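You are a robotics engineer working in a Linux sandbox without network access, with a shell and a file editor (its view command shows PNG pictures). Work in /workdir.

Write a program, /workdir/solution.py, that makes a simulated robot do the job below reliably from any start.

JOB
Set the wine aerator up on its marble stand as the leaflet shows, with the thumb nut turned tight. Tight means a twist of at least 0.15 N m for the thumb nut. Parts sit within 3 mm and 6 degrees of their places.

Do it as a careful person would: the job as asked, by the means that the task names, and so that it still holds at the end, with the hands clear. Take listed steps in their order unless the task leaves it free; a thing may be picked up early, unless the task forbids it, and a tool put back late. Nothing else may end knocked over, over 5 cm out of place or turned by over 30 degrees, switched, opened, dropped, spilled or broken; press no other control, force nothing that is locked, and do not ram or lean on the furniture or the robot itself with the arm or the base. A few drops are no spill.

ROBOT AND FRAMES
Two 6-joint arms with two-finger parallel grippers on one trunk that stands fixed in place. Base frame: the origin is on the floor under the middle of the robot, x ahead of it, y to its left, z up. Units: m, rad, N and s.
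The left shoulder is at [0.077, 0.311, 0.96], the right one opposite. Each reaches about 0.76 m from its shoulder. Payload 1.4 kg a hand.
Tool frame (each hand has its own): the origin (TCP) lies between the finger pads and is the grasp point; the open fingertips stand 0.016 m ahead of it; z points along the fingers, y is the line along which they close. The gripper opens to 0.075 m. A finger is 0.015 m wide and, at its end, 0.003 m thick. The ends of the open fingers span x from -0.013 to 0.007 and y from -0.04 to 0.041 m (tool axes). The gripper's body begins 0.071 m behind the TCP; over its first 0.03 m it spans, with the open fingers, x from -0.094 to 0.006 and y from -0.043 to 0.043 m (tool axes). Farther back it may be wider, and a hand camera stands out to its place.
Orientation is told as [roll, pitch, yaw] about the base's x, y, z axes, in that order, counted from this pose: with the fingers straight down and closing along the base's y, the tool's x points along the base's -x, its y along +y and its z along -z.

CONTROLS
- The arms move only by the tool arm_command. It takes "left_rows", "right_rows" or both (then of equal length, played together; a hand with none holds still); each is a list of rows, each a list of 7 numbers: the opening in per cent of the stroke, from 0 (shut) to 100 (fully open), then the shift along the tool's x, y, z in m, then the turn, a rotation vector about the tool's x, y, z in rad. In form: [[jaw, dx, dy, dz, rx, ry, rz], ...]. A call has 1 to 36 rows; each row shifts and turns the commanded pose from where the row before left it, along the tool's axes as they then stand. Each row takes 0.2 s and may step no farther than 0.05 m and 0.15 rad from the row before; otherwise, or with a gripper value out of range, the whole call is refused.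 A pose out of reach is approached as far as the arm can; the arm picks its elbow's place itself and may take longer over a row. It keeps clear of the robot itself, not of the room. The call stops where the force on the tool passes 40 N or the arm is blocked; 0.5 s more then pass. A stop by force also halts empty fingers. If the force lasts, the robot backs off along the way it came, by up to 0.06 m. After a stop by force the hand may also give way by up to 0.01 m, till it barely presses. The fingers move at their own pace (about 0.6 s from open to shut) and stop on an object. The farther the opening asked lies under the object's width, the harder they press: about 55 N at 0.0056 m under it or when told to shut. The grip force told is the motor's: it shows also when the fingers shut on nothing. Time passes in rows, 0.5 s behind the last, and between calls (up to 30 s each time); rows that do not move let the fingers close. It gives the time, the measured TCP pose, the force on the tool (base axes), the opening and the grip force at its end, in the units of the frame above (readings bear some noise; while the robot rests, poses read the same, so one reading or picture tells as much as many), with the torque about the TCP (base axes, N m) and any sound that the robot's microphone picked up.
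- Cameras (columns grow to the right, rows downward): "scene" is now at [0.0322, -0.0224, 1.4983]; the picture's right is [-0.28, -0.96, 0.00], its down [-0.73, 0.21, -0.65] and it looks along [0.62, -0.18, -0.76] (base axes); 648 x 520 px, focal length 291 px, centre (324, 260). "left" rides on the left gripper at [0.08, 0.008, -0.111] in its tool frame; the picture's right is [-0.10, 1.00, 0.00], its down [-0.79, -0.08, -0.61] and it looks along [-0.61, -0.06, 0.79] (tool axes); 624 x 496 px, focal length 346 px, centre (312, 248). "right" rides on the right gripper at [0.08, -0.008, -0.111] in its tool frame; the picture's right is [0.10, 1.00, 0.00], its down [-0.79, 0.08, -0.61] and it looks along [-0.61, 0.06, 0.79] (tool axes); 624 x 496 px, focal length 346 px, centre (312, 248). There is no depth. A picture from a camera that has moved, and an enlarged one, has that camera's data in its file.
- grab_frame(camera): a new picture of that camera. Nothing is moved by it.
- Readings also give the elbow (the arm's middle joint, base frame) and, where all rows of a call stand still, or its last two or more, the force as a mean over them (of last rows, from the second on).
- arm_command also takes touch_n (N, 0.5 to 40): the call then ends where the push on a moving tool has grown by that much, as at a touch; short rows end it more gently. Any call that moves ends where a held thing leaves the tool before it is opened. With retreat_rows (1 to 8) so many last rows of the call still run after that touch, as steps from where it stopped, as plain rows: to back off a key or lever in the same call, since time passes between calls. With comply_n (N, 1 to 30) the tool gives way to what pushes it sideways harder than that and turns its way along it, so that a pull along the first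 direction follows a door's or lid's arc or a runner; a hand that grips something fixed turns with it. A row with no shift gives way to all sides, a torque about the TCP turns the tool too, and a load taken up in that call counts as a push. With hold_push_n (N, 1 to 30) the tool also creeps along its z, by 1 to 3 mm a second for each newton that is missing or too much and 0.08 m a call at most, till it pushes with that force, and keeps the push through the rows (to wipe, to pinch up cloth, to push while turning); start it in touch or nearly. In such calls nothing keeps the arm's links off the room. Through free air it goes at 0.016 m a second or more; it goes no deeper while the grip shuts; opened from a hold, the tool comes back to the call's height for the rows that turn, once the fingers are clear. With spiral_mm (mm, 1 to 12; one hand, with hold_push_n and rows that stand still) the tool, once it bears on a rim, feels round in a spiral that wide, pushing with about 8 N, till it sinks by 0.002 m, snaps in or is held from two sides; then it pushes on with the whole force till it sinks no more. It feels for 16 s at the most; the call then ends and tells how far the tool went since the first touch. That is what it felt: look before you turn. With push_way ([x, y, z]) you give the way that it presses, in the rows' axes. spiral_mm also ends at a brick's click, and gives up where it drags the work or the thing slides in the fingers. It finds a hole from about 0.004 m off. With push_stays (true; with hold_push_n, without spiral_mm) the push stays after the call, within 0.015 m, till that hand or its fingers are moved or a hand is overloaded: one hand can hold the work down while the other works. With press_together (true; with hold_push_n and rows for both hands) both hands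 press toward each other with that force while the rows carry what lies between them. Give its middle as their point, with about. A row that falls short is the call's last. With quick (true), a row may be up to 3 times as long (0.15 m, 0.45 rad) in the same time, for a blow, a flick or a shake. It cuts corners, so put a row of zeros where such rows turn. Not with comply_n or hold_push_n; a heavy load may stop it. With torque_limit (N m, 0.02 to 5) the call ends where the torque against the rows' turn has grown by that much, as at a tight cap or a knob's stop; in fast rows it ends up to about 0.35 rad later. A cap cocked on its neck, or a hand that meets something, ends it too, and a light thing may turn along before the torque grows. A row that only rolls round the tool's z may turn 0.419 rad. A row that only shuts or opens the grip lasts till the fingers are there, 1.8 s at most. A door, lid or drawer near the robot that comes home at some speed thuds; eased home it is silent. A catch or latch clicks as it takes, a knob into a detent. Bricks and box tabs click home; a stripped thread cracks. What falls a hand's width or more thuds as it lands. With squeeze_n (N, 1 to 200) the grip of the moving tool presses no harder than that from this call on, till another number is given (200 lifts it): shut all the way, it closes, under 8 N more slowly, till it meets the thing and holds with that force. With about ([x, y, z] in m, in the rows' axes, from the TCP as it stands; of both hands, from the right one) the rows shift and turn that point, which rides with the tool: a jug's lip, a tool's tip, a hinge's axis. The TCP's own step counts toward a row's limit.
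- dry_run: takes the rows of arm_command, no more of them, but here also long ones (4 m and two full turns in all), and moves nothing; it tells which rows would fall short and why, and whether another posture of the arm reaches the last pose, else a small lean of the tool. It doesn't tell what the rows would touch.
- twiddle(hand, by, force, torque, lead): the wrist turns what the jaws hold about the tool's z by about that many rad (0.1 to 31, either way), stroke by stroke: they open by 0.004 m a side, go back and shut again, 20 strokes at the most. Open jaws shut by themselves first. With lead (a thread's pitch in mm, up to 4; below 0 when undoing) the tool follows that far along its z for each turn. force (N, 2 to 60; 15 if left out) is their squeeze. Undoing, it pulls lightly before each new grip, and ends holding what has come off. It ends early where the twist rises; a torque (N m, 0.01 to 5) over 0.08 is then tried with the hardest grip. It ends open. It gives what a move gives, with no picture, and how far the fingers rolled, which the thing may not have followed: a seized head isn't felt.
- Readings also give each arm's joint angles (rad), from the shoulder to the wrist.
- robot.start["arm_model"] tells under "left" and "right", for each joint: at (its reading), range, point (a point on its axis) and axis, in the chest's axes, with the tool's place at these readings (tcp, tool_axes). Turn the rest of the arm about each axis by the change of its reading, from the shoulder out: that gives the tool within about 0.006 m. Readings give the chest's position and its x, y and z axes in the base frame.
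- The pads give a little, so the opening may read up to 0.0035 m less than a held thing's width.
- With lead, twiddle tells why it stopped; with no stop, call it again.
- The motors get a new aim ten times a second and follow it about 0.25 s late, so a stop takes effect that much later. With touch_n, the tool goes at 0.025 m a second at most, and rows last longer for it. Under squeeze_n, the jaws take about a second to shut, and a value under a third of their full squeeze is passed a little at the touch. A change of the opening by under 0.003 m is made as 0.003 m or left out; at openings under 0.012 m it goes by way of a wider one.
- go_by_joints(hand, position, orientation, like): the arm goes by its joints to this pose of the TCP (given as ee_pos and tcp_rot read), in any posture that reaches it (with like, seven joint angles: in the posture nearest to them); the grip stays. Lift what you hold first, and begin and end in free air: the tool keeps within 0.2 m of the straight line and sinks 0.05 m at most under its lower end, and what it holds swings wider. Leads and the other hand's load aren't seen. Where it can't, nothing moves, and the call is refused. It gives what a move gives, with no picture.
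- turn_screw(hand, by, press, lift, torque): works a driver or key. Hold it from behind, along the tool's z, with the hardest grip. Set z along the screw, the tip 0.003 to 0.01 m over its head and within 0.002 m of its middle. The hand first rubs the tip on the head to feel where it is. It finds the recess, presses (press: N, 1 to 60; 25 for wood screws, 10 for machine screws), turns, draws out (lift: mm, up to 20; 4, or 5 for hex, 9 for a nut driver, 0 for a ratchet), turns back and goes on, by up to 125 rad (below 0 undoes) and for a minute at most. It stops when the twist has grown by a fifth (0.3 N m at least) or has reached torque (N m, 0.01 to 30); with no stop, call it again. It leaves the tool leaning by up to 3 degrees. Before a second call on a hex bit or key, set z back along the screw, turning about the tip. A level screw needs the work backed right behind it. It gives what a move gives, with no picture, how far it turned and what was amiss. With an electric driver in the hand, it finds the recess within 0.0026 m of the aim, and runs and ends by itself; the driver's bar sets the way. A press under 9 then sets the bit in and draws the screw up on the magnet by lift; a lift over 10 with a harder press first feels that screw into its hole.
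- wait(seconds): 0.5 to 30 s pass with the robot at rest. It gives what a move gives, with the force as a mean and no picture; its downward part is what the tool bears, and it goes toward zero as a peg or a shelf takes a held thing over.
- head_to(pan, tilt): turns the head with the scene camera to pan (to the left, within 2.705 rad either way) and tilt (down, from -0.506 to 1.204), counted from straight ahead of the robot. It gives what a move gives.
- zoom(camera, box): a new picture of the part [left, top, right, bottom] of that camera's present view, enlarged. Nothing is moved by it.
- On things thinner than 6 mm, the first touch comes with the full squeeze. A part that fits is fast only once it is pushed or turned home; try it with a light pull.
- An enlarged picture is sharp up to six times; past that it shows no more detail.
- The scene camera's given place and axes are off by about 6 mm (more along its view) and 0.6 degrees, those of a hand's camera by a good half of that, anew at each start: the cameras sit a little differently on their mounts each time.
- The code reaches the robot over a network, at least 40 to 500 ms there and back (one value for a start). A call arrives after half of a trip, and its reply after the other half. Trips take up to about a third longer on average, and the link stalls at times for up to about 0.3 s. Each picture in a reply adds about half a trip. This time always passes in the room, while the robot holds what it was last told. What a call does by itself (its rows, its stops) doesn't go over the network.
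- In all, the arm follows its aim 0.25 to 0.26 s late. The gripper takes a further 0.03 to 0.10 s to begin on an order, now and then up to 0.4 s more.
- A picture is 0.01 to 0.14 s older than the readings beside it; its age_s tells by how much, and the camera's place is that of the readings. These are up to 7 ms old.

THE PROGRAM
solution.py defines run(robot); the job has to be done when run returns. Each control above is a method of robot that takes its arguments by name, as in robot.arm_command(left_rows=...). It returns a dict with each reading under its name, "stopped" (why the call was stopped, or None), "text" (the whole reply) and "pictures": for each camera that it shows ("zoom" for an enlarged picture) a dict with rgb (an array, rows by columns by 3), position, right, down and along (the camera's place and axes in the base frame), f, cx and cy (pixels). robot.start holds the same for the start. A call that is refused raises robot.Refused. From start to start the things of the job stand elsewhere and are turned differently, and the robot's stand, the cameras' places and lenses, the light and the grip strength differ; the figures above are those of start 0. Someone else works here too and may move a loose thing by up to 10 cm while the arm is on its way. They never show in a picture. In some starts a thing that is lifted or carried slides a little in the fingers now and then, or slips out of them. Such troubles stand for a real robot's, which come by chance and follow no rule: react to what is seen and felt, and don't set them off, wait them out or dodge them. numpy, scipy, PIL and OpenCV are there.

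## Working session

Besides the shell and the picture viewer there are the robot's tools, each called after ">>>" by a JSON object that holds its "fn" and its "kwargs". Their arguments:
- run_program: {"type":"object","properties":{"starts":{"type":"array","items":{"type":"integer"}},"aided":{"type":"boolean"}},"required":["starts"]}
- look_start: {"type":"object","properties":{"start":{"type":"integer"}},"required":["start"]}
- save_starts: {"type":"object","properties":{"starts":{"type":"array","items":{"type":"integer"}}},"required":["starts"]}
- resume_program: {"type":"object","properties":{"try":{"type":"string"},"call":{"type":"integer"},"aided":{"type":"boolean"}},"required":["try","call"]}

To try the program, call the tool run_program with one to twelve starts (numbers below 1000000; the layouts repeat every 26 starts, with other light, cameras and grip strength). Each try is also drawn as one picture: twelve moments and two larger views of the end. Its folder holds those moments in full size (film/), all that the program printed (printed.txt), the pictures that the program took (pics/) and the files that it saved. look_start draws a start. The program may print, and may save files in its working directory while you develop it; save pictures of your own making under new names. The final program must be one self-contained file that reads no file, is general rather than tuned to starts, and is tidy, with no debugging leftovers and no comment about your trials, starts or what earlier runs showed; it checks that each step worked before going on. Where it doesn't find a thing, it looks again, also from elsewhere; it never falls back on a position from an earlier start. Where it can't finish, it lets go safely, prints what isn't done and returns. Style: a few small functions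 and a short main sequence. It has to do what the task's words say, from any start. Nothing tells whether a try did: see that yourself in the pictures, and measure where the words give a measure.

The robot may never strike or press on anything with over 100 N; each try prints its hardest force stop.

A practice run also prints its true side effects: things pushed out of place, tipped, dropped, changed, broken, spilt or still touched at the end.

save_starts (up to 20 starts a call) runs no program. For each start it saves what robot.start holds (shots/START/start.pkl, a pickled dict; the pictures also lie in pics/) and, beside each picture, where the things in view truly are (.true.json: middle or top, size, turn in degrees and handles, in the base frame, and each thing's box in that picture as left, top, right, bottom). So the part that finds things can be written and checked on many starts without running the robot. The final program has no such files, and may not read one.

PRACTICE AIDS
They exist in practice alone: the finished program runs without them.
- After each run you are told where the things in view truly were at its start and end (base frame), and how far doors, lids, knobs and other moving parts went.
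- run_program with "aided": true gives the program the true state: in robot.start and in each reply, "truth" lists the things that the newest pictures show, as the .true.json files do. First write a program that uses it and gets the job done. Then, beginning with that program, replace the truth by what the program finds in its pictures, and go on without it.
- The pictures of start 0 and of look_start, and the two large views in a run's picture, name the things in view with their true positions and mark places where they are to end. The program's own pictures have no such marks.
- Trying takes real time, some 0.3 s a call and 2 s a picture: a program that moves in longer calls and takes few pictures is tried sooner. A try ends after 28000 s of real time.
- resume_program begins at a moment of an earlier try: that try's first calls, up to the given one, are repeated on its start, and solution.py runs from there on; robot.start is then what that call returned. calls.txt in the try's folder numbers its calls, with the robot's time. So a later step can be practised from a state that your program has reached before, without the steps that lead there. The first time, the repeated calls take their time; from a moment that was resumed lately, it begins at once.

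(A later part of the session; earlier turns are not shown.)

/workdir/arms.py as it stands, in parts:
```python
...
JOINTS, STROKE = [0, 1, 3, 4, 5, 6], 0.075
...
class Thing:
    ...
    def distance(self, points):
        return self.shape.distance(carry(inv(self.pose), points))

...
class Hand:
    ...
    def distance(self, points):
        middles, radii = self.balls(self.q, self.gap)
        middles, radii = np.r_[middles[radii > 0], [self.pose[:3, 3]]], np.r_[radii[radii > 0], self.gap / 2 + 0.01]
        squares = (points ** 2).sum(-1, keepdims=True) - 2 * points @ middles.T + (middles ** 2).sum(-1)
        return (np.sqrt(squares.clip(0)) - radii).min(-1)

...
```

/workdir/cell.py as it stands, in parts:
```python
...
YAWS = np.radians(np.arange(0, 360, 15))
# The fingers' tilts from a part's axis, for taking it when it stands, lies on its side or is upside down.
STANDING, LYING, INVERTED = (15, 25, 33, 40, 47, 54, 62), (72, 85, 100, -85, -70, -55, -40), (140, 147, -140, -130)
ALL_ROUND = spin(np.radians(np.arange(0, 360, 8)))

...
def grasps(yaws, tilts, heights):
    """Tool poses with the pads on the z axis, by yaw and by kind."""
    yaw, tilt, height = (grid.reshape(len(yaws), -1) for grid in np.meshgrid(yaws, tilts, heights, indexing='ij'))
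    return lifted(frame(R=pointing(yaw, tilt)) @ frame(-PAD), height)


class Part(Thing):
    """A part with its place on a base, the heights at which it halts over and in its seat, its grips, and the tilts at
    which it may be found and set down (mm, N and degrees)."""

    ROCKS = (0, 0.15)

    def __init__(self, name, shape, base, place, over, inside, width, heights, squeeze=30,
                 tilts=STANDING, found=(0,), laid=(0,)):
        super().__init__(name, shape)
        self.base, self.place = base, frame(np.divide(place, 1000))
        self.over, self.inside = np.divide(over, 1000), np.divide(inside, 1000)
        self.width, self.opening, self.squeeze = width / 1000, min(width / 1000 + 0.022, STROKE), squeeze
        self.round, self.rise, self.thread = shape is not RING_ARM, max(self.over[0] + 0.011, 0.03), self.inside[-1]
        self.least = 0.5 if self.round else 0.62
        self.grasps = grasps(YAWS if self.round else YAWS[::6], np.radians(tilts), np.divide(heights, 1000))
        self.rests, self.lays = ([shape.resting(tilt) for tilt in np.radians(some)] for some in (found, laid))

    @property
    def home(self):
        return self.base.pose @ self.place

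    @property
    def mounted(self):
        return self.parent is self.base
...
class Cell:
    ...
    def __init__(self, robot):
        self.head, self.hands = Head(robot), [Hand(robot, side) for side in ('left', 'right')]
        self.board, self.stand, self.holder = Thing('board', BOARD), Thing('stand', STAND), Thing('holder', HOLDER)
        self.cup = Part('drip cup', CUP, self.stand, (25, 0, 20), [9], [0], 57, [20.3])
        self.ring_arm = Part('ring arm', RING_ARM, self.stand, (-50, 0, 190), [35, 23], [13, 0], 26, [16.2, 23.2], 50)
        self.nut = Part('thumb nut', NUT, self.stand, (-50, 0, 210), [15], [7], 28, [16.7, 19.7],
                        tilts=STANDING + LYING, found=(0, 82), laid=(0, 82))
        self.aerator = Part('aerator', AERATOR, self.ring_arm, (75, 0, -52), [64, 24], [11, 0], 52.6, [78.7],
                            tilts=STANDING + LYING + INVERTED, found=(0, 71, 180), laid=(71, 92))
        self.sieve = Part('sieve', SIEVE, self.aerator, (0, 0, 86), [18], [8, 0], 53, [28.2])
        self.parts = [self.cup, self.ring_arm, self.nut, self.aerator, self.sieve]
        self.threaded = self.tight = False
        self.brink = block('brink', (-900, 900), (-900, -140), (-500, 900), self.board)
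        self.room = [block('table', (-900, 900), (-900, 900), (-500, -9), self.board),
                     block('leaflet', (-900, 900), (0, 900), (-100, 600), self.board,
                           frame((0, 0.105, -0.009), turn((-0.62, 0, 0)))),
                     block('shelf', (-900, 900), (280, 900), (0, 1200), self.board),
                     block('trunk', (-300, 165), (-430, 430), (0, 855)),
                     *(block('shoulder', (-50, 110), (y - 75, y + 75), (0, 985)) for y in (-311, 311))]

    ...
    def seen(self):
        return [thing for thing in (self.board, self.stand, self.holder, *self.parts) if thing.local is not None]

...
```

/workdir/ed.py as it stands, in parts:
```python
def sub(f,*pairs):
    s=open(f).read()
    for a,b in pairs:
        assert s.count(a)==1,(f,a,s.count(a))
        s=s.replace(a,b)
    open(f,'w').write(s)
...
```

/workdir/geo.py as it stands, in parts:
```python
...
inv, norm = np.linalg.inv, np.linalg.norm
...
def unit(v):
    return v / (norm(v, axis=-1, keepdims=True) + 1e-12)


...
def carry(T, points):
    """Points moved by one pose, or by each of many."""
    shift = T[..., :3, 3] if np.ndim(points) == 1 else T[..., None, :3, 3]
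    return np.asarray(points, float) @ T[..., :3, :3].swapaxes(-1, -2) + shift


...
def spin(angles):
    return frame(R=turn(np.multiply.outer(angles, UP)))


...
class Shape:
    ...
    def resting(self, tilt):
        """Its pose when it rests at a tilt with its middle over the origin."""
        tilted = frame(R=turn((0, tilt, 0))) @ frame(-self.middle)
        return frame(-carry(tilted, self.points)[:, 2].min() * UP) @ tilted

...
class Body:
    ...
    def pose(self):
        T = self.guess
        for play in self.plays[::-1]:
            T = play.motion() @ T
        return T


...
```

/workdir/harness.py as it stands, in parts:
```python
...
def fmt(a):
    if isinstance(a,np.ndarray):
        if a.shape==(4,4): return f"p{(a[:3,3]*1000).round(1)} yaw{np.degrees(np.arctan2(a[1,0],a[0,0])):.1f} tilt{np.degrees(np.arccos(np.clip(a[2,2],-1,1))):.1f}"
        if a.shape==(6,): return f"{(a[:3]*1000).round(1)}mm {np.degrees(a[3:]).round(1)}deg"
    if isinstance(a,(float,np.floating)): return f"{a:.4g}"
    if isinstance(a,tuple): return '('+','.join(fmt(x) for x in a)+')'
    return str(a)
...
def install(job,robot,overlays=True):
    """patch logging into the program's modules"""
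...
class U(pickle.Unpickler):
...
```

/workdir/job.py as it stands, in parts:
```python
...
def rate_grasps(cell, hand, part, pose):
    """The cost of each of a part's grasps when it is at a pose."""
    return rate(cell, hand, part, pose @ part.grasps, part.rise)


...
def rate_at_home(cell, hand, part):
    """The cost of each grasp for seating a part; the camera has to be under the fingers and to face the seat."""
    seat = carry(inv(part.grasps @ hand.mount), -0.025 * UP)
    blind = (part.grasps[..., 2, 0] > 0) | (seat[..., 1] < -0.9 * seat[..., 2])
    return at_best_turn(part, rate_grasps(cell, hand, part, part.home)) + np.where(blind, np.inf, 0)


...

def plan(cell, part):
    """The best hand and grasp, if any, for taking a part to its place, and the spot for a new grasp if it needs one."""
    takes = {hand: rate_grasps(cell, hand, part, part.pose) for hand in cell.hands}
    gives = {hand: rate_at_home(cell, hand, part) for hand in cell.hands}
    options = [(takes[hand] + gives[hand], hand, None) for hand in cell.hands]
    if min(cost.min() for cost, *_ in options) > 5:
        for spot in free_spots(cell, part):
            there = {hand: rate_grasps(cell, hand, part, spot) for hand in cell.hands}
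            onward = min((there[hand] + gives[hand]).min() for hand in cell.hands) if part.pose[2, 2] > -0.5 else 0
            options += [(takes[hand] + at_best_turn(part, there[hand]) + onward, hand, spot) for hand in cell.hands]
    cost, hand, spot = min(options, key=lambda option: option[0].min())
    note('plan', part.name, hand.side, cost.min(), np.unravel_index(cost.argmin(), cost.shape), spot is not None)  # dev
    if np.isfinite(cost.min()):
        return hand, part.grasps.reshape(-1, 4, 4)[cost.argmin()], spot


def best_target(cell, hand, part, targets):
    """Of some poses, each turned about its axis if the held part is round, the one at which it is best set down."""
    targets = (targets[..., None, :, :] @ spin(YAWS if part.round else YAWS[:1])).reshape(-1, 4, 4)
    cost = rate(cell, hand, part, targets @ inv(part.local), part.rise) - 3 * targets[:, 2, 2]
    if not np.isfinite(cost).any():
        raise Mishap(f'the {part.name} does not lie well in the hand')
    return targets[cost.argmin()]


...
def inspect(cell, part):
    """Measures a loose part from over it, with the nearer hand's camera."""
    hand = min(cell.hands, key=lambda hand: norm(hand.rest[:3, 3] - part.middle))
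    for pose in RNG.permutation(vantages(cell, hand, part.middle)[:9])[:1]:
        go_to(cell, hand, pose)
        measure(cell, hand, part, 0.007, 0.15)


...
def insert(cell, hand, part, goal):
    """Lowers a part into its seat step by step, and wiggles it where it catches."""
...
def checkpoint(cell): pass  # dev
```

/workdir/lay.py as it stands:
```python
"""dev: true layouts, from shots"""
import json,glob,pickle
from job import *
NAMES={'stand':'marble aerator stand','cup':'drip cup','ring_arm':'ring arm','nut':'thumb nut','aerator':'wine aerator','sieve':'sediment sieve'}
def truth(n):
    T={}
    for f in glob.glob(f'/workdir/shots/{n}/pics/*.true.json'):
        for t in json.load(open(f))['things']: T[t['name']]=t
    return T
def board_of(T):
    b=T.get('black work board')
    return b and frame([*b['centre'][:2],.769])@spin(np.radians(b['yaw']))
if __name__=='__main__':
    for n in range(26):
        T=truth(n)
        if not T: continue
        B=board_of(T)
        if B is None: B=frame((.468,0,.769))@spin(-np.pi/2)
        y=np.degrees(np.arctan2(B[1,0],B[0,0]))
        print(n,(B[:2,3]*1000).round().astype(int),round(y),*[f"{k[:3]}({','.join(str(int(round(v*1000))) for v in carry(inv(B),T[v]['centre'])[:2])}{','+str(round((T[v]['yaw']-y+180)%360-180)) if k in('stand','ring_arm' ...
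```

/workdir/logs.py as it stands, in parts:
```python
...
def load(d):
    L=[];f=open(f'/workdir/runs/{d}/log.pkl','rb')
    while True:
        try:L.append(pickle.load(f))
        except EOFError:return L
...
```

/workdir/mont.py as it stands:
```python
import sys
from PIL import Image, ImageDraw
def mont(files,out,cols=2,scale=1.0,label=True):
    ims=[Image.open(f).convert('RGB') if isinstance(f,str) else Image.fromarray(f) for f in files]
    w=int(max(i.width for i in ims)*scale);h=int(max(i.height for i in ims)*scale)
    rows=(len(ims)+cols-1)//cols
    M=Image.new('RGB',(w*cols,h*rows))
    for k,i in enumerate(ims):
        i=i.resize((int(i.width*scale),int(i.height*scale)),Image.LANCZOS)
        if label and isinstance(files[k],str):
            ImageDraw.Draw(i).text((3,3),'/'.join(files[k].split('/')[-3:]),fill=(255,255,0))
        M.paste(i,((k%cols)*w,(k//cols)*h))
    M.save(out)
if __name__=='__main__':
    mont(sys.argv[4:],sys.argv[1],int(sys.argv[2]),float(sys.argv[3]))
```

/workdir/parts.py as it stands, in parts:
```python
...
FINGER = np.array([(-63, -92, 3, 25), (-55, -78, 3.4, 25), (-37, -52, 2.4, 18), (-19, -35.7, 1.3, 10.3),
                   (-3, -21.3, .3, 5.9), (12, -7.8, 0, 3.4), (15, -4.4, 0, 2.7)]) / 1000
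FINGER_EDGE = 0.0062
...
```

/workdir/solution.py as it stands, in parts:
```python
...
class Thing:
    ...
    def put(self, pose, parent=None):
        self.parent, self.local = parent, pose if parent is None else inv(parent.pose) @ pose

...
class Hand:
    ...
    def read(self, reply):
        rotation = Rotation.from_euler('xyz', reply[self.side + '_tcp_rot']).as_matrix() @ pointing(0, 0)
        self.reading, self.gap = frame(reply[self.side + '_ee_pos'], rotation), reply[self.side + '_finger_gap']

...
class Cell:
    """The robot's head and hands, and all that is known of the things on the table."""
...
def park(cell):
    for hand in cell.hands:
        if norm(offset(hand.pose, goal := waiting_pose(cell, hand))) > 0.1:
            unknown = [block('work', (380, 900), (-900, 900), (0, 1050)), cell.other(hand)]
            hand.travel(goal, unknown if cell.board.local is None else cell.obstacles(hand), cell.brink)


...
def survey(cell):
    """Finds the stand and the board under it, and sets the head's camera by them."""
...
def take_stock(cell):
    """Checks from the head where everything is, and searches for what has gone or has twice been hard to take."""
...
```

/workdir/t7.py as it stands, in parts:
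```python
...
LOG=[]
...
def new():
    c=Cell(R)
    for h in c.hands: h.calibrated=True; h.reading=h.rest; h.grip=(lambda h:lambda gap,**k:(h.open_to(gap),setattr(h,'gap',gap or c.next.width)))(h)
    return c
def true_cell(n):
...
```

```bash
cd /workdir && cat fresh.py res.py t7.py; sed -n 300,320p runs/053_start191/calls.txt
```

```text
"""dev: solution.py for resuming a run that has no checkpoint; resume.json {start, mounted}"""
import sys,json,pickle; sys.path.insert(0,'/workdir')
import job, harness, traceback
def run(robot):
    cfg=json.load(open('/workdir/resume.json')); now=robot.start
    robot=harness.Rec(robot); harness.install(job,robot)
    robot.start=pickle.load(open(f"/workdir/shots/{cfg['start']}/start.pkl",'rb'))
    init=job.Cell.__init__; survey=job.survey
    def new(s,r):
        init(s,r)
        for h in s.hands: h.read(now); h.aim=h.pose
        job.park(s); survey(s)
        for p in s.parts[:cfg['mounted']]: p.put(p.home,p.base)
        s.tight=s.threaded=cfg['mounted']>2
    job.Cell.__init__=new
    try: job.run(robot)
    except Exception: harness.note(traceback.format_exc()); print(traceback.format_exc()[-300:])
"""dev: solution.py for resuming; reads resume.json {try, call, steps}"""
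import sys,json; sys.path.insert(0,'/workdir')
import job, harness, traceback, upg
def run(robot):
    cfg=json.load(open('/workdir/resume.json'))
    robot=harness.Rec(robot); harness.install(job,robot)
    try:
        cell,=harness.restore(f"/workdir/runs/{cfg['try']}/ck_{cfg['call']}.pkl")
        upg.upgrade(cell,robot)
        exec(cfg['code'],dict(vars(job),cell=cell,robot=robot,note=harness.note))
    except Exception: harness.note(traceback.format_exc()); print(traceback.format_exc()[-300:])
"""dev: plans a whole job offline, with faked motion, on true or random layouts"""
import sys,time,job,arms,cell as C,harness
from lay import *
def fake(s,moves,**k):
    for m in moves: s.reading=s.reading@m
    s.gap=s.load.width if s.load else s.jaw*.00075
arms.Hand.command=fake
class L: covered=[]
job.examine=C.examine=lambda *a,**k:L
job.study=lambda *a:None
class R: start=pickle.load(open('/workdir/shots/0/start.pkl','rb')); Refused=KeyError
LOG=[]
job.note=lambda *a: LOG.append(f"{a[1].split()[-1][:3]}:{a[2][0]}{a[3]:.1f}/{(STANDING+LYING+INVERTED)[a[4][1]//(2 if a[1] in('ring arm','thumb nut') else 1)]}{'R' if a[5] else ''}") if a[0]=='plan' else None
def rest(part,p,yaw,tilt=0,way=0):
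    Rm=turn(np.radians(tilt)*np.array([-np.sin(way),np.cos(way),0]))@turn((way if tilt>10 and part.round else yaw)*UP)
    return frame(p,Rm)@frame(-part.shape.middle)
def new():
    c=Cell(R)
    for h in c.hands: h.calibrated=True; h.reading=h.rest; h.grip=(lambda h:lambda gap,**k:(h.open_to(gap),setattr(h,'gap',gap or c.next.width)))(h)
    return c
def true_cell(n):
    c=new(); T=truth(n); B=board_of(T)
    if B is None: B=frame((.468,0,.769))@spin(-np.pi/2)
    c.board.put(B); c.holder.put(B@HOLDER_ON_BOARD,c.board)
    for k,v in NAMES.items():
        t=T[v]; p=getattr(c,k); loc=carry(inv(B),t['centre'])
        out=B[:3,0]*np.sign(loc[0]) if abs(loc[0])-.25>abs(loc[1])-.1 else B[:3,1]*np.sign(loc[1])
        p.put(rest(p,t['centre'],np.radians(t['yaw']),t['tilt'],np.arctan2(out[1],out[0])))
    return c
BOARDS=[(468,0,-90),(418,50,-90),(437,-58,-45),(465,-68,-90),(508,-58,-45),(437,84,-45),(518,50,-90),(459,-85,-45),(543,-22,-45),(402,119,-45),(427,12,-45),(518,-50,-90)]
def random_cell(n):
    g=np.random.default_rng(n); c=new(); x,y,a=BOARDS[n%len(BOARDS)]; B=frame((x/1000,y/1000,.769))@spin(np.radians(a))
    c.board.put(B); c.holder.put(B@HOLDER_ON_BOARD,c.board)
    for p,xy,prob,reach in ((c.stand,(5,40),.2,.06),(c.ring_arm,(-170,50),.25,.08),(c.cup,(-125,-55),.75,.2),(c.nut,(-205,-50),.65,.25),(c.aerator,(135,-45),.95,.16),(c.sieve,(205,40),.9,.2)):
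        move=g.random()<prob
        for k in range(5000):
            q=np.array(xy)/1000+(move or k>0)*g.uniform(-reach,reach,2); T=B@rest(p,[*q,p.shape.middle[2]],(move or k>0)*g.uniform(-np.pi,np.pi))
            if not(move or k) and p is c.aerator: break
            h=carry(T,p.shape.hull)
            if (abs(q)<[.25,.1]).all() and (p is not c.stand or (abs(carry(inv(B),h)[:,:2])<[.25,.1]).all()) and all(o.distance(h).min()>.006 and p.shape.distance(carry(inv(T),o.hull)).min()>.006 for o in c.seen[1:]): break
        p.put(T)
    return c
def play(c):
    LOG.clear(); park(c)
    for _ in range(12):
        if not undone(c): return 'ok'
        try:
            if not c.tight and c.nut.mounted:
                h,s=best_stroke(c); LOG.append(f'stroke:{h.side[0]}{len(s)}')
                if len(s)<10: return 'FAIL stroke'
                approach(c,h,c.nut,s[0]); c.tight=True; c.nut.local=c.nut.place
            else: undone(c)[0][1]()
            park(c)
        except Mishap as m:
            LOG.append(f'[{m}]')
            if sum('[' in l for l in LOG)>2: return 'FAIL'
            for h in c.hands: withdraw(c,h)
            with suppress(Mishap): park(c)
    return 'FAIL rounds'
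def one(n):
    c=true_cell(n) if n<26 else random_cell(n); t=time.time()
    return f"{n} {play(c)} {' '.join(LOG)} {time.time()-t:.0f}s"
if __name__=='__main__':
    from multiprocessing import Pool
    N=sum([list(range(*map(int,a.split(':')))) if ':' in a else [int(a)] for a in sys.argv[1:]],[])
    for r in Pool(2).imap(one,N): print(r,flush=True)
300 560.8 s arm_command
301 561.1 s zoom
302 563.8 s arm_command
303 564.1 s zoom
304 566.2 s arm_command
305 567.6 s arm_command
306 568.9 s arm_command
307 571.2 s arm_command
308 572.5 s arm_command
309 572.9 s zoom
310 575.5 s arm_command
311 579.0 s arm_command
312 579.4 s zoom
313 580.5 s zoom
314 581.6 s zoom
315 586.8 s arm_command
316 587.1 s zoom
317 588.2 s zoom
318 596.9 s zoom
319 601.6 s arm_command
320 602.0 s zoom
```

>>> {"fn": "save_starts", "kwargs": {"starts": [191]}}

```text
shots/191: start.pkl, pics/000_scene.true.json, pics/000_right.true.json, pics/000_left.true.json
```

```bash
cd /workdir && cat > fresh2.py <<'E'
"""dev: resume, take stock, inspect the next part and stop with a checkpoint"""
import sys,json,pickle; sys.path.insert(0,'/workdir')
import job, harness, traceback
def run(robot):
    cfg=json.load(open('/workdir/resume.json')); now=robot.start
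    robot=harness.Rec(robot); harness.install(job,robot)
    robot.start=pickle.load(open(f"/workdir/shots/{cfg['start']}/start.pkl",'rb'))
    s=job.Cell(robot)
    for h in s.hands: h.read(now); h.aim=h.pose
    job.park(s); job.survey(s)
    for p in s.parts[:cfg['mounted']]: p.put(p.home,p.base)
    s.tight=s.threaded=cfg['mounted']>2
    job.take_stock(s); job.checkpoint(s); job.inspect(s,s.next); job.checkpoint(s)
E
cp fresh2.py solution.py; echo '{"start":191,"mounted":3}' > resume.json
```

```text
(no output)
```

>>> {"fn": "resume_program", "kwargs": {"try": "053_start191", "call": 311, "aided": true}}

```text
start 191: the program ran to its end; ended at 618 s after 18 calls; force stops 0; side effects: none; picture: runs/059_start191/film.png
truly, at the start (base frame, m): marble aerator stand middle [0.504, 0.036, 0.88], turned -90.0 degrees; drip cup middle [0.384, 0.077, 0.778], turned -94.0 degrees; ring arm middle [0.515, 0.211, 0.779], turned -90.0 degrees; wine aerator middle [0.502, -0.118, 0.819], turned 110.0 degrees; sediment sieve middle [0.459, -0.219, 0.778], turned 9.0 degrees; thumb nut middle [0.454, 0.214, 0.778], turned 162.0 degrees
truly, at the end (base frame, m): marble aerator stand middle [0.506, 0.035, 0.88], turned -91.0 degrees; drip cup middle [0.505, 0.009, 0.798], turned -136.0 degrees; ring arm middle [0.506, 0.04, 0.969], turned -92.0 degrees; wine aerator middle [0.409, -0.152, 0.79], turned 110.0 degrees; sediment sieve middle [0.459, -0.22, 0.778], turned 9.0 degrees; thumb nut middle [0.507, 0.085, 0.988], turned 147.0 degrees; dip dish middle [0.67, -0.36, 0.78], turned -90.0 degrees; tumbler middle [0.68, -0.51, 0.806], turned -90.0 degrees; black work board middle [0.465, 0.041, 0.796], turned -90.0 degrees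; aerator leaflet middle [0.678, -0.01, 0.893], turned -90.0 degrees
truly, parts that move: middle table drawer slides from 0 (shut) to 330 (open) mm: 0 at the start, 0 to 0 on the way, 0 at the end; left table drawer slides from 0 (shut) to 330 (open) mm: 0 at the start, 0 to 0 on the way, 0 at the end
```

```bash
cd /workdir && cp old/v45/solution.py solution.py; cut -c1-200 runs/059_start191/trace.txt; ls runs/059_start191 runs/059_start191/ov; python mont.py tmp/m59.png 2 0.9 $(ls runs/059_start191/ov/*.jpg | tail -2); grep -n "HOLDER" parts.py; grep -n "width\|opening" *.py | grep -v "^t[0-9]\|^solution\|^mont\|^viz" | grep "^arms\|^cell\|^job\|^seeing\|^parts"
```

```text
[0 583s]     way 0.005315 [0.0353 0.0792] 1
[1 585s]       move left 4 d [ 68.1 -60.1 -23.5]mm [ -4.2   2.6 -10.4]deg F [2.4 1.8 2.1] T [-0.04 -0.05 -0.08] gap 0.0745 
[4 586s] found stand 0.7734 p[511.1  28.7 770. ] yaw-91.6 tilt0.0
[5 586s]     fit scene x6.0 stand0.78 sway [ 0.7 -0.2 -2.8]mm [ 0.  -0.1 -0. ]deg 
[6 586s] found board 0.9713 p[468.6  34.5 770. ] yaw-90.7 tilt0.0
[7 586s]     fit scene x3.3 board0.96 stand0.74 sway [3.7 1.8 2.1]mm [-0.2  0.3  0. ]deg 
[8 586s]     fit scene x6.0 stand0.90 sway [0. 0. 0.]mm [0. 0. 0.]deg 
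[12 586s] found aerator 0.847 p[ 366.8 -173.7  775. ] yaw18.8 tilt71.0
[12 586s] found sieve 0.6861 p[ 456.9 -219.2  776.6] yaw-90.1 tilt21.4
[12 586s] vs truth: stand [ 4. -6.  1.] cup[0 1 0] arm[0 0 0] nut[0 0 0] aerator[-1  0  1] sieve[-6  3  9]
[12 586s] CHECKPOINT 12 call 12
[12 586s]    real 24 cpu 12
[12 586s]     way 0.06171 [0.0933 0.1118] 1
[13 606s]       move right 11 d [-149.9  249.3  127.6]mm [-13.8 -11.1 -35.3]deg F [4.3 2.9 1.9] T [-0.09  0.03 -0.02] gap 0.0749 
[14 606s]     fit right x1.0 stand0.77 sway [ 11.3 -12.8  -8.2]mm [-4.1  1.7 -3.4]deg 
[14 606s]     fit right x1.0 stand0.77 sway [  6.1 -17.4  -6.8]mm [-4.   1.8 -3.4]deg 
[14 606s]     way 0.07656 [0.1066 0.1911] 1
[15 610s]       move right 9 d [ 149.  -165.2  -91.9]mm [-16.5  -3.9 -44.7]deg F [-1.2  1.6 -2.1] T [-0.06 -0.01 -0.06] gap 0.0749 
[16 610s]     fit right x2.3 aerator0.94 sway [ 8.2  3.7 -0.9]mm [ 0.5  1.3 -0. ]deg 
[17 610s] study aerator 0.8095 p[ 367.3 -175.4  775.1] yaw17.7 tilt70.7
[18 610s]     fit right x3.0 aerator0.93 sway [0.2 0.2 0.2]mm [0. 0. 0.]deg 
[18 610s] vs truth: stand [ 4. -6.  1.] cup[0 1 0] arm[0 0 0] nut[0 0 0] aerator[-1 -2  1] sieve[-6  2  9]
[18 610s] CHECKPOINT 18 call 18
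[18 610s]    real 49 cpu 20
runs/059_start191:
calls.txt
ck_12.pkl
ck_18.pkl
film
film.png
log.pkl
ov
pics
printed.txt
solution.py
trace.txt

runs/059_start191/ov:
0005.jpg
0005.pkl
0007.jpg
0007.pkl
0008.jpg
0008.pkl
0014.jpg
0014.pkl
0016.jpg
0016.pkl
0018.jpg
0018.pkl
4:HOLDER, HOLDER_ON_BOARD = Shape(sweep([(23, 0), (23, 63), (19, 63), (19, 3)])), frame((0.135, -0.045, 0))
arms.py:260:        """Sets the opening that the fingers take with the next move."""
cell.py:31:    def __init__(self, name, shape, base, place, over, inside, width, heights, squeeze=30,
cell.py:36:        self.width, self.opening, self.squeeze = width / 1000, min(width / 1000 + 0.022, STROKE), squeeze
job.py:10:    starts = np.outer([-.3, 0, .3], (0, part.width, 0))[:, None, None]
job.py:23:    gaps = hand.clearances(q[:, near], part.opening, obstacles)
job.py:106:    hand.open_to(part.opening if hand.calibrated else STROKE)
job.py:108:    hand.open_to(part.opening)
job.py:154:    if abs(hand.gap - part.width) > 0.005:
job.py:155:        hand.grip(part.opening)
job.py:206:    hand.grip(part.opening)
job.py:256:    hand.grip(cell.nut.width + 0.012)
job.py:290:    if part and abs(hand.gap - part.width) > 0.008:
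```

View /workdir/tmp/m59.png

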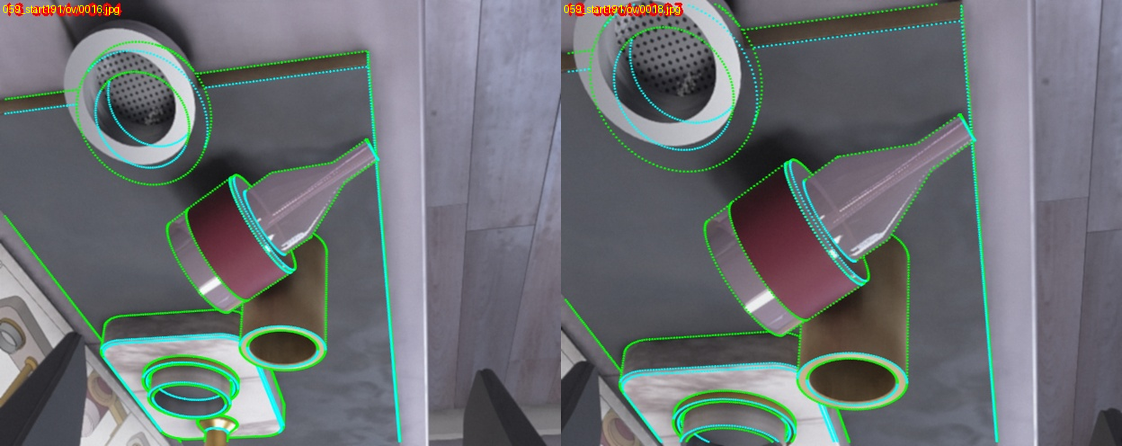

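```bash
cd /workdir && cat > t26.py <<'E'
"""dev: is there a plan for a part moved at random by up to 10 cm?  t26.py part rest a:b [snug]"""
import t7,sys
from t7 import *
def make(n,name,r,snug):
    c=true_cell(n%21); g=np.random.default_rng(n); p=getattr(c,name); B=c.board.pose; loc=carry(inv(B),p.middle)[:2]
    for q in c.parts[:c.parts.index(p)]: q.put(q.home,q.base)
    c.tight=c.nut.mounted; p.local=None
    for k in range(20000):
        xy=loc+g.uniform(.03,.1)*unit(g.normal(size=2)); T=B@spin(g.uniform(0,7))@p.rests[r]; T[:2,3]+=(carry(B,[*xy,0])-carry(T,p.shape.middle))[:2]; h=carry(T,p.shape.hull)
        if not (abs(xy)<[.25,.1]).all(): continue
        d={o.name:min(o.distance(h).min(),p.shape.distance(carry(inv(T),o.hull)).min() if o in c.seen else 1) for o in c.seen[1:]+c.room[1:2]}
        if 0<min(d.values())<snug: break
    p.put(T); near=min(d,key=d.get)
    return c,p,f"{n} {(xy*1000).round()} {np.degrees(np.arctan2(*(inv(B)@T)[1::-1,2])):.0f} {near} {d[near]*1000:.0f}"
def one(n):
    c,p,txt=make(n,sys.argv[1],int(sys.argv[2]),float(sys.argv[4]) if sys.argv[4:] else 1); LOG.clear()
    return plan(c,p) is not None, txt+' '+' '.join(LOG)
if __name__=='__main__':
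    from multiprocessing import Pool
    R=Pool(2).map(one,range(*map(int,sys.argv[3].split(':'))))
    print(sys.argv[1:],sum(r[0] for r in R),'of',len(R))
    for ok,t in R:
        if not ok: print('   ',t)
E
export OPENBLAS_NUM_THREADS=1; nproc; time (for a in "cup 0" "ring_arm 0" "nut 0" "aerator 0" "aerator 1" "sieve 0"; do timeout 200 python t26.py $a 0:42; done)
```

```text
2
['cup', '0', '0:42'] 42 of 42
['ring_arm', '0', '0:42'] 41 of 42
    40 [-246.   15.] 0 leaflet 47 arm:linf/15
['nut', '0', '0:42'] 42 of 42
['aerator', '0', '0:42'] 42 of 42
['aerator', '1', '0:42'] 36 of 42
    15 [174.  -4.] 166 holder 2 aer:linf/15
    18 [177.  13.] -65 sieve 10 aer:linf/15
    19 [191.  67.] 24 leaflet 16 aer:linf/15
    20 [ 83. -67.] 108 stand 2 aer:linf/15
    29 [  95. -100.] 106 holder 5 aer:linf/15
    37 [196. -48.] 124 holder 0 aer:linf/15
['sieve', '0', '0:42'] 42 of 42
real	0m50.897s
user	1m25.435s
sys	0m2.452s
```

```bash
cd /workdir && cat ed.py && python - <<'E'
from ed import sub
sub('cell.py',
('''    """A part with its place on a base, the heights at which it halts over and in its seat, its grips, and the tilts at
    which it may be found and set down (mm, N and degrees)."""
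''','''    """A part with its place on a base, the heights at which it halts over and in its seat, its grips (width, heights
    and tilts), and the tilts at which it may be found and set down (mm, N and degrees)."""
'''),
('''    def __init__(self, name, shape, base, place, over, inside, width, heights, squeeze=30,
                 tilts=STANDING, found=(0,), laid=(0,)):
''','''    def __init__(self, name, shape, base, place, over, inside, *grips, squeeze=30, found=(0,), laid=(0,)):
'''),
('''        self.width, self.opening, self.squeeze = width / 1000, min(width / 1000 + 0.022, STROKE), squeeze
''','''        self.grips, self.squeeze = grips, squeeze
'''),
('''        self.grasps = grasps(YAWS if self.round else YAWS[::6], np.radians(tilts), np.divide(heights, 1000))
        self.rests, self.lays = ([shape.resting(tilt) for tilt in np.radians(some)] for some in (found, laid))
''','''        self.rests, self.lays = ([shape.resting(tilt) for tilt in np.radians(some)] for some in (found, laid))
        self.choose(*grips[0])

    def choose(self, width, heights, tilts):
        """Sets the grip by which it is taken."""
        self.width, self.opening = width / 1000, min(width / 1000 + 0.022, STROKE)
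        self.grasps = grasps(YAWS if self.round else YAWS[::6], np.radians(tilts), np.divide(heights, 1000))
'''),
('''[9], [0], 57, [20.3])''','''[9], [0], (57, [20.3], STANDING))'''),
('''[35, 23], [13, 0], 26, [16.2, 23.2], 50)''','''[35, 23], [13, 0],
                             (26, [16.2, 23.2], STANDING), squeeze=50)'''),
('''[15], [7], 28, [16.7, 19.7],
                        tilts=STANDING + LYING, found''','''[15], [7],
                        (28, [16.7, 19.7], STANDING + LYING), found'''),
('''[64, 24], [11, 0], 52.6, [78.7],
                            tilts=STANDING + LYING + INVERTED, found''','''[64, 24], [11, 0],
                            (52.6, [78.7], STANDING + LYING + INVERTED), (35, [47], FROM_BELOW),
                            found'''),
('''[18], [8, 0], 53, [28.2])''','''[18], [8, 0], (53, [28.2], STANDING))'''),
('''ALL_ROUND = ''','''FROM_BELOW = (118, 128, -95, -110, -125)
ALL_ROUND = '''))
sub('job.py',
('''def plan(cell, part):
    """The best hand and grasp, if any, for taking a part to its place, and the spot for a new grasp if it needs one."""
''','''def best_way(cell, part, awkward):
    """The best hand and grasp, if any, for taking a part to its place, and the spot for a new grasp if it needs one;
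    for a part that lies awkwardly, any spot will do."""
'''),
('''    gives = {hand: rate_at_home(cell, hand, part) for hand in cell.hands}
''','''    gives = {hand: np.inf if awkward else rate_at_home(cell, hand, part) for hand in cell.hands}
'''),
('''min((there[hand] + gives[hand]).min() for hand in cell.hands) if part.pose[2, 2] > -0.5 else 0''','''0 if awkward else min((there[hand] + gives[hand]).min() for hand in cell.hands)'''),
('''def best_target(''','''def plan(cell, part):
    """The best way with the first grip that allows one; a later grip serves only to move the part clear."""
    for spare, grip in enumerate(part.grips):
        part.choose(*grip)
        if way := best_way(cell, part, spare or part.pose[2, 2] < -0.5):
            return way


def best_target('''))
E
export OPENBLAS_NUM_THREADS=1; python t26.py aerator 1 0:42; python t26.py aerator 1 0:63 0.008; grep -n "def resting" -A14 geo.py parts.py
```

```text
def sub(f,*pairs):
    s=open(f).read()
    for a,b in pairs:
        assert s.count(a)==1,(f,a,s.count(a))
        s=s.replace(a,b)
    open(f,'w').write(s)
def cut(f,a,b,new):
    s=open(f).read(); i=s.index(a); j=s.index(b,i) if b else len(s)
    open(f,'w').write(s[:i]+new+s[j:])
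['aerator', '1', '0:42'] 39 of 42
    15 [174.  -4.] 166 holder 2 aer:linf/15 aer:linf/15
    18 [177.  13.] -65 sieve 10 aer:linf/15 aer:linf/15
    19 [191.  67.] 24 leaflet 16 aer:linf/15 aer:linf/15
['aerator', '1', '0:63', '0.008'] 57 of 63
    15 [174.  -4.] 166 holder 2 aer:linf/15 aer:linf/15
    19 [162.  -0.] 175 holder 1 aer:linf/15 aer:linf/15
    21 [145.   4.] 127 holder 3 aer:linf/15 aer:linf/15
    25 [175. -18.] 101 holder 7 aer:linf/15 aer:linf/15
    45 [179.   1.] -82 holder 1 aer:linf/15 aer:linf/15
    56 [150.  34.] -69 holder 4 aer:linf/15 aer:linf/15
geo.py:111:    def resting(self, tilt):
geo.py-112-        """Its pose when it rests at a tilt with its middle over the origin."""
geo.py-113-        tilted = frame(R=turn((0, tilt, 0))) @ frame(-self.middle)
geo.py-114-        return frame(-carry(tilted, self.points)[:, 2].min() * UP) @ tilted
geo.py-115-
geo.py-116-    def distance(self, points):
geo.py-117-        """How far points lie outside the blocks that enclose the shape."""
geo.py-118-        x, y, z = np.moveaxis(points, -1, 0).astype(np.float32, order='C')
geo.py-119-        least = np.inf
geo.py-120-        for middle, half_x, half_y, radius, low, high in self.blocks.tolist():
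geo.py-121-            flat = np.sqrt((abs(x - middle) - half_x).clip(0) ** 2 + (abs(y) - half_y).clip(0) ** 2) - radius
geo.py-122-            least = np.minimum(least, flat.clip(0) ** 2 + np.maximum(low - z, z - high).clip(0) ** 2)
geo.py-123-        return np.sqrt(least)
geo.py-124-
geo.py-125-
```

```bash
cd /workdir && cat > t27.py <<'E'
import harness,job,numpy as np
from job import *
job.note=lambda *a:print(*[harness.fmt(x) for x in a])
old,=harness.U(open('runs/059_start191/ck_18.pkl','rb')).load()[1]
import t7
c=t7.new()
for a,b in zip([c.board,c.stand,c.holder,*c.parts],[old.board,old.stand,old.holder,*old.parts]): a.put(b.pose,a.base if getattr(b,'mounted',0) else None)
c.tight=c.threaded=True
job.note=lambda *a:print(*[harness.fmt(x) for x in a])
p=c.aerator; w=plan(c,p); print(w and (w[0].side,harness.fmt(w[2])))
for h in c.hands:
    k=rate_grasps(c,h,p,p.pose); print(h.side,k.min(0).round(1))
# finger against the part itself
z,back,inner,outer=FINGER.T; zz=np.linspace(z[0],z[-1],80)
F=np.array([(x,np.interp(t,z,inner),t) for t in zz for x in np.linspace(np.interp(t,z,back),FINGER_EDGE,40)])
prof=np.array([(5.2,0),(5.2,18),(17.5,45),(17.5,59.99),(26.3,60),(26.3,100)])/1000
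for t,g in zip(FROM_BELOW,p.grasps[0]):
    P=carry(g,F+[0,.0175,0]); r=np.hypot(P[:,0],P[:,1]); wide=(r<.0263)&(P[:,2]<.1)
    print(t,'highest finger point within the body radius',(P[wide,2].max()*1000).round(1),'pad from',(P[r<.0195,2].min()*1000).round(1),(P[r<.0195,2].max()*1000).round(1))
E
OPENBLAS_NUM_THREADS=1 python t27.py
```

```text
plan aerator left inf (0,0) False
plan aerator right 1.351 (0,0) True
('right', 'p[420.7 151.2 775. ] yaw36.4 tilt71.0')
left [2.2 inf 1.5 1.5 inf]
right [0.9 inf inf inf inf]
118 highest finger point within the body radius 60.1 pad from 33.8 57.5
128 highest finger point within the body radius 56.6 pad from 31.5 55.9
-95 highest finger point within the body radius 56.0 pad from 27.2 56.0
-110 highest finger point within the body radius 57.8 pad from 16.7 57.8
-125 highest finger point within the body radius 58.9 pad from -3.5 58.9
```

```bash
cd /workdir && python - <<'E'
from ed import sub
sub('cell.py',('''FROM_BELOW = (118, 128, -95, -110, -125)
''',''),
('''# The fingers' tilts from a part's axis, for taking it when it stands, lies on its side or is upside down.
STANDING, LYING, INVERTED = (15, 25, 33, 40, 47, 54, 62), (72, 85, 100, -85, -70, -55, -40), (140, 147, -140, -130)
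''','''# The fingers' tilts from a part's axis, for taking it when it stands, lies on its side or is upside down, or by its neck.
STANDING, LYING = (15, 25, 33, 40, 47, 54, 62), (72, 85, 100, -85, -70, -55, -40)
INVERTED, BY_NECK = (140, 147, -140, -130), (120, 128, -95, -110, -125)
'''),
('''(35, [47], FROM_BELOW)''','''(35, [46.5], BY_NECK)'''))
E
sed -i 's/FROM_BELOW/BY_NECK/' t27.py; OPENBLAS_NUM_THREADS=1 python t27.py; cp fresh.py solution.py
```

```text
plan aerator left inf (0,0) False
plan aerator right 1.379 (0,0) True
('right', 'p[420.7 151.2 775. ] yaw36.4 tilt71.0')
left [2.1 inf 1.5 1.5 inf]
right [0.9 inf inf inf inf]
120 highest finger point within the body radius 58.9 pad from 33.0 56.7
128 highest finger point within the body radius 56.1 pad from 31.0 55.4
-95 highest finger point within the body radius 55.5 pad from 26.7 55.5
-110 highest finger point within the body radius 57.3 pad from 16.2 57.3
-125 highest finger point within the body radius 58.4 pad from -4.0 58.4
```

>>> {"fn": "resume_program", "kwargs": {"try": "053_start191", "call": 311, "aided": true}}

```text
start 191: the program ran to its end; ended at 789 s after 103 calls; force stops 0; side effects: none; picture: runs/060_start191/film.png
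truly, at the start (base frame, m): marble aerator stand middle [0.504, 0.036, 0.88], turned -90.0 degrees; drip cup middle [0.384, 0.077, 0.778], turned -94.0 degrees; ring arm middle [0.515, 0.211, 0.779], turned -90.0 degrees; wine aerator middle [0.502, -0.118, 0.819], turned 110.0 degrees; sediment sieve middle [0.459, -0.219, 0.778], turned 9.0 degrees; thumb nut middle [0.454, 0.214, 0.778], turned 162.0 degrees
truly, at the end (base frame, m): marble aerator stand middle [0.506, 0.035, 0.88], turned -91.0 degrees; drip cup middle [0.505, 0.009, 0.798], turned -136.0 degrees; ring arm middle [0.506, 0.04, 0.969], turned -92.0 degrees; wine aerator middle [0.505, 0.01, 0.957], turned 57.0 degrees; sediment sieve middle [0.506, 0.009, 1.005], turned 71.0 degrees; thumb nut middle [0.507, 0.085, 0.988], turned 147.0 degrees
truly, parts that move: middle table drawer slides from 0 (shut) to 330 (open) mm: 0 at the start, 0 to 0 on the way, 0 at the end; left table drawer slides from 0 (shut) to 330 (open) mm: 0 at the start, 0 to 0 on the way, 0 at the end; right table drawer slides from 0 (shut) to 330 (open) mm: 0 at the start, 0 to 0 on the way, 0 at the end
```

```bash
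cd /workdir && cp old/v45/solution.py solution.py; grep -v "fit\|move\|way" runs/060_start191/trace.txt | cut -c1-170 | head -60; grep -n "gripped" runs/060_start191/trace.txt; ls runs/060_start191/ov/*.jpg | xargs -n1 basename | tr '\n' ' '
```

```text
[4 586s] found stand 0.7768 p[511.1  28.7 770. ] yaw-91.3 tilt0.0
[6 586s] found board 0.9635 p[468.6  34.5 770. ] yaw-90.7 tilt0.0
[12 586s] found aerator 0.8308 p[ 366.9 -173.8  775. ] yaw19.0 tilt71.0
[12 586s] found sieve 0.7275 p[ 456.5 -219.7  776.9] yaw-92.3 tilt20.1
[12 586s] vs truth: stand [ 4. -6.  1.] cup[0 1 0] arm[0 0 0] nut[0 0 0] aerator[-1  0  1] sieve[-6  3 10]
[12 586s] CHECKPOINT 12 call 12
[12 586s]    real 25 cpu 12
[12 586s] plan aerator left inf (0,0) False
[12 586s] plan aerator right 1.497 (0,0) True
[17 615s] study aerator 0.7615 p[ 365.5 -174.7  775.4] yaw3.9 tilt70.9
[25 635s] gripped 0.0339
[26 637s]   TRUE wine aerator [0.41, -0.153, 0.79] -> [0.407, -0.153, 0.862] yaw 110 tilt 71
[28 645s]   TRUE wine aerator [0.407, -0.153, 0.862] -> [0.463, 0.191, 0.865] yaw 150 tilt 72
[30 649s]   TRUE wine aerator [0.463, 0.191, 0.865] -> [0.463, 0.192, 0.822] yaw 150 tilt 71
[32 652s]   TRUE wine aerator [0.463, 0.192, 0.822] -> [0.463, 0.193, 0.79] yaw 149 tilt 71
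[37 662s]   seat aerator [ -68.4  143.7 -133.7]mm [-58.4  40.4   0.6]deg
[38 662s] vs truth: stand [ 4. -6.  1.] cup[0 1 0] arm[0 0 0] nut[0 0 0] aerator[1 1 0] sieve[-6  3  9]
[38 662s] CHECKPOINT 38 call 38
[38 662s]    real 115 cpu 36
[38 662s] plan aerator left 1.063 (23,5) False
[43 676s] study aerator 0.8008 p[440.7 147.3 774.2] yaw51.6 tilt70.7
[50 694s] gripped 0.0514
[51 696s]   TRUE wine aerator [0.464, 0.192, 0.79] -> [0.464, 0.192, 0.861] yaw 149 tilt 71
[53 706s]   TRUE wine aerator [0.464, 0.192, 0.862] -> [0.504, 0.013, 1.042] yaw 57 tilt 1
[54 706s]   left [  2.2  -5.2 -85.5]mm [-0.2 -0.5 -0. ]deg
[55 709s]   TRUE wine aerator [0.504, 0.013, 1.042] -> [0.508, 0.009, 1.017] yaw 57 tilt 1
[56 709s]   left [ -2.6   1.  -59.1]mm [-0.6 -0.2  0. ]deg
[57 711s]   TRUE wine aerator [0.508, 0.009, 1.016] -> [0.506, 0.01, 1.022] yaw 57 tilt 0
[58 711s]   left [ -1.2   0.6 -64.9]mm [-0.2  0.3 -0. ]deg
[59 714s]   TRUE wine aerator [0.506, 0.01, 1.022] -> [0.504, 0.01, 0.981] yaw 57 tilt 0
[60 714s]   left [  0.5  -0.1 -24.2]mm [-0.3  0.2  0. ]deg
[61 717s]   TRUE wine aerator [0.504, 0.01, 0.981] -> [0.504, 0.01, 0.969] yaw 57 tilt 0
[62 717s]   left [  0.2   1.1 -12. ]mm [ 0.1  0.4 -0. ]deg
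[63 720s]   TRUE wine aerator [0.504, 0.01, 0.969] -> [0.505, 0.01, 0.958] yaw 57 tilt 0
[64 720s]   left [ 0.4  0.7 -0.9]mm [-0.  -0.1 -0. ]deg
[67 724s]   seat aerator [-0.2 -0.7  0.2]mm [-0.1 -0.1 -0. ]deg
[70 732s]   seat aerator [-0.2 -0.2 -0.2]mm [ 0.2 -0.4 -0. ]deg
[71 732s]   seat sieve [ -52.1 -223.  -217.6]mm [21.4 -0.7  0. ]deg
[71 732s] vs truth: stand [ 4. -6.  1.] cup[0 1 0] arm[0 0 0] nut[0 0 0] aerator[0 0 0] sieve[-6  3  9]
[71 732s] CHECKPOINT 71 call 71
[71 732s]    real 217 cpu 61
[71 732s] plan sieve right 0.465 (4,4) False
[74 738s] study sieve 0.6403 p[ 461.  -223.1  767.9] yaw-90.9 tilt20.1
[83 756s] gripped 0.0508
[84 758s]   TRUE sediment sieve [0.46, -0.218, 0.779] -> [0.459, -0.218, 0.806] yaw 11 tilt 20
[86 765s]   TRUE sediment sieve [0.459, -0.218, 0.807] -> [0.505, 0.011, 1.044] yaw 71 tilt 0
[87 765s]   left [ -1.4  -1.8 -38.9]mm [0.2 0.1 0. ]deg
[88 768s]   TRUE sediment sieve [0.505, 0.011, 1.044] -> [0.502, 0.009, 1.018] yaw 71 tilt 1
[89 768s]   left [  2.5   1.3 -12.7]mm [ 0.8 -0.6 -0. ]deg
[90 770s]   TRUE sediment sieve [0.502, 0.009, 1.018] -> [0.506, 0.009, 1.024] yaw 71 tilt 0
[91 770s]   left [ -1.9  -0.2 -19.5]mm [-0.3  0.3  0. ]deg
[93 772s]   left [ -1.7   0.  -19.5]mm [-0.2  0.2  0. ]deg
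[94 775s]   TRUE sediment sieve [0.505, 0.009, 1.025] -> [0.504, 0.008, 1.015] yaw 71 tilt 0
[95 775s]   left [ 0.3  1.  -9.8]mm [ 0.1 -0.  -0. ]deg
[96 778s]   TRUE sediment sieve [0.504, 0.008, 1.015] -> [0.506, 0.009, 1.005] yaw 71 tilt 0
[97 778s]   left [-0.6  0.7 -0.2]mm [-0.  0.  0.]deg
[100 782s]   seat sieve [ 0.6 -0.9 -0.1]mm [-0.1 -0.1  0. ]deg
[103 787s]   seat sieve [-0.1 -1.  -0.2]mm [ 0.3 -0.1 -0. ]deg
[103 787s] vs truth: stand [ 4. -6.  1.] cup[0 1 0] arm[0 0 0] nut[0 0 0] aerator[0 0 0] sieve[-1  1  0]
[103 787s] CHECKPOINT 103 call 103
31:[25 635s] gripped 0.0339
71:[50 694s] gripped 0.0514
128:[83 756s] gripped 0.0508
0005.jpg 0007.jpg 0008.jpg 0014.jpg 0016.jpg 0018.jpg 0020.jpg 0022.jpg 0027.jpg 0029.jpg 0031.jpg 0036.jpg 0037.jpg 0038.jpg 0040.jpg 0042.jpg 0044.jpg 0046.jpg 0048.jpg 0052.jpg 0054.jpg 0056.jpg 0058.jpg 0060.jpg 0062.jpg 0064.jpg 0067.jpg 0069.jpg 0070.jpg 0071.jpg 0073.jpg 0075.jpg 0078.jpg 0081.jpg 0085.jpg 0087.jpg 0089.jpg 0091.jpg 0093.jpg 0095.jpg 0097.jpg 0100.jpg 0102.jpg 0103.jpg 
```

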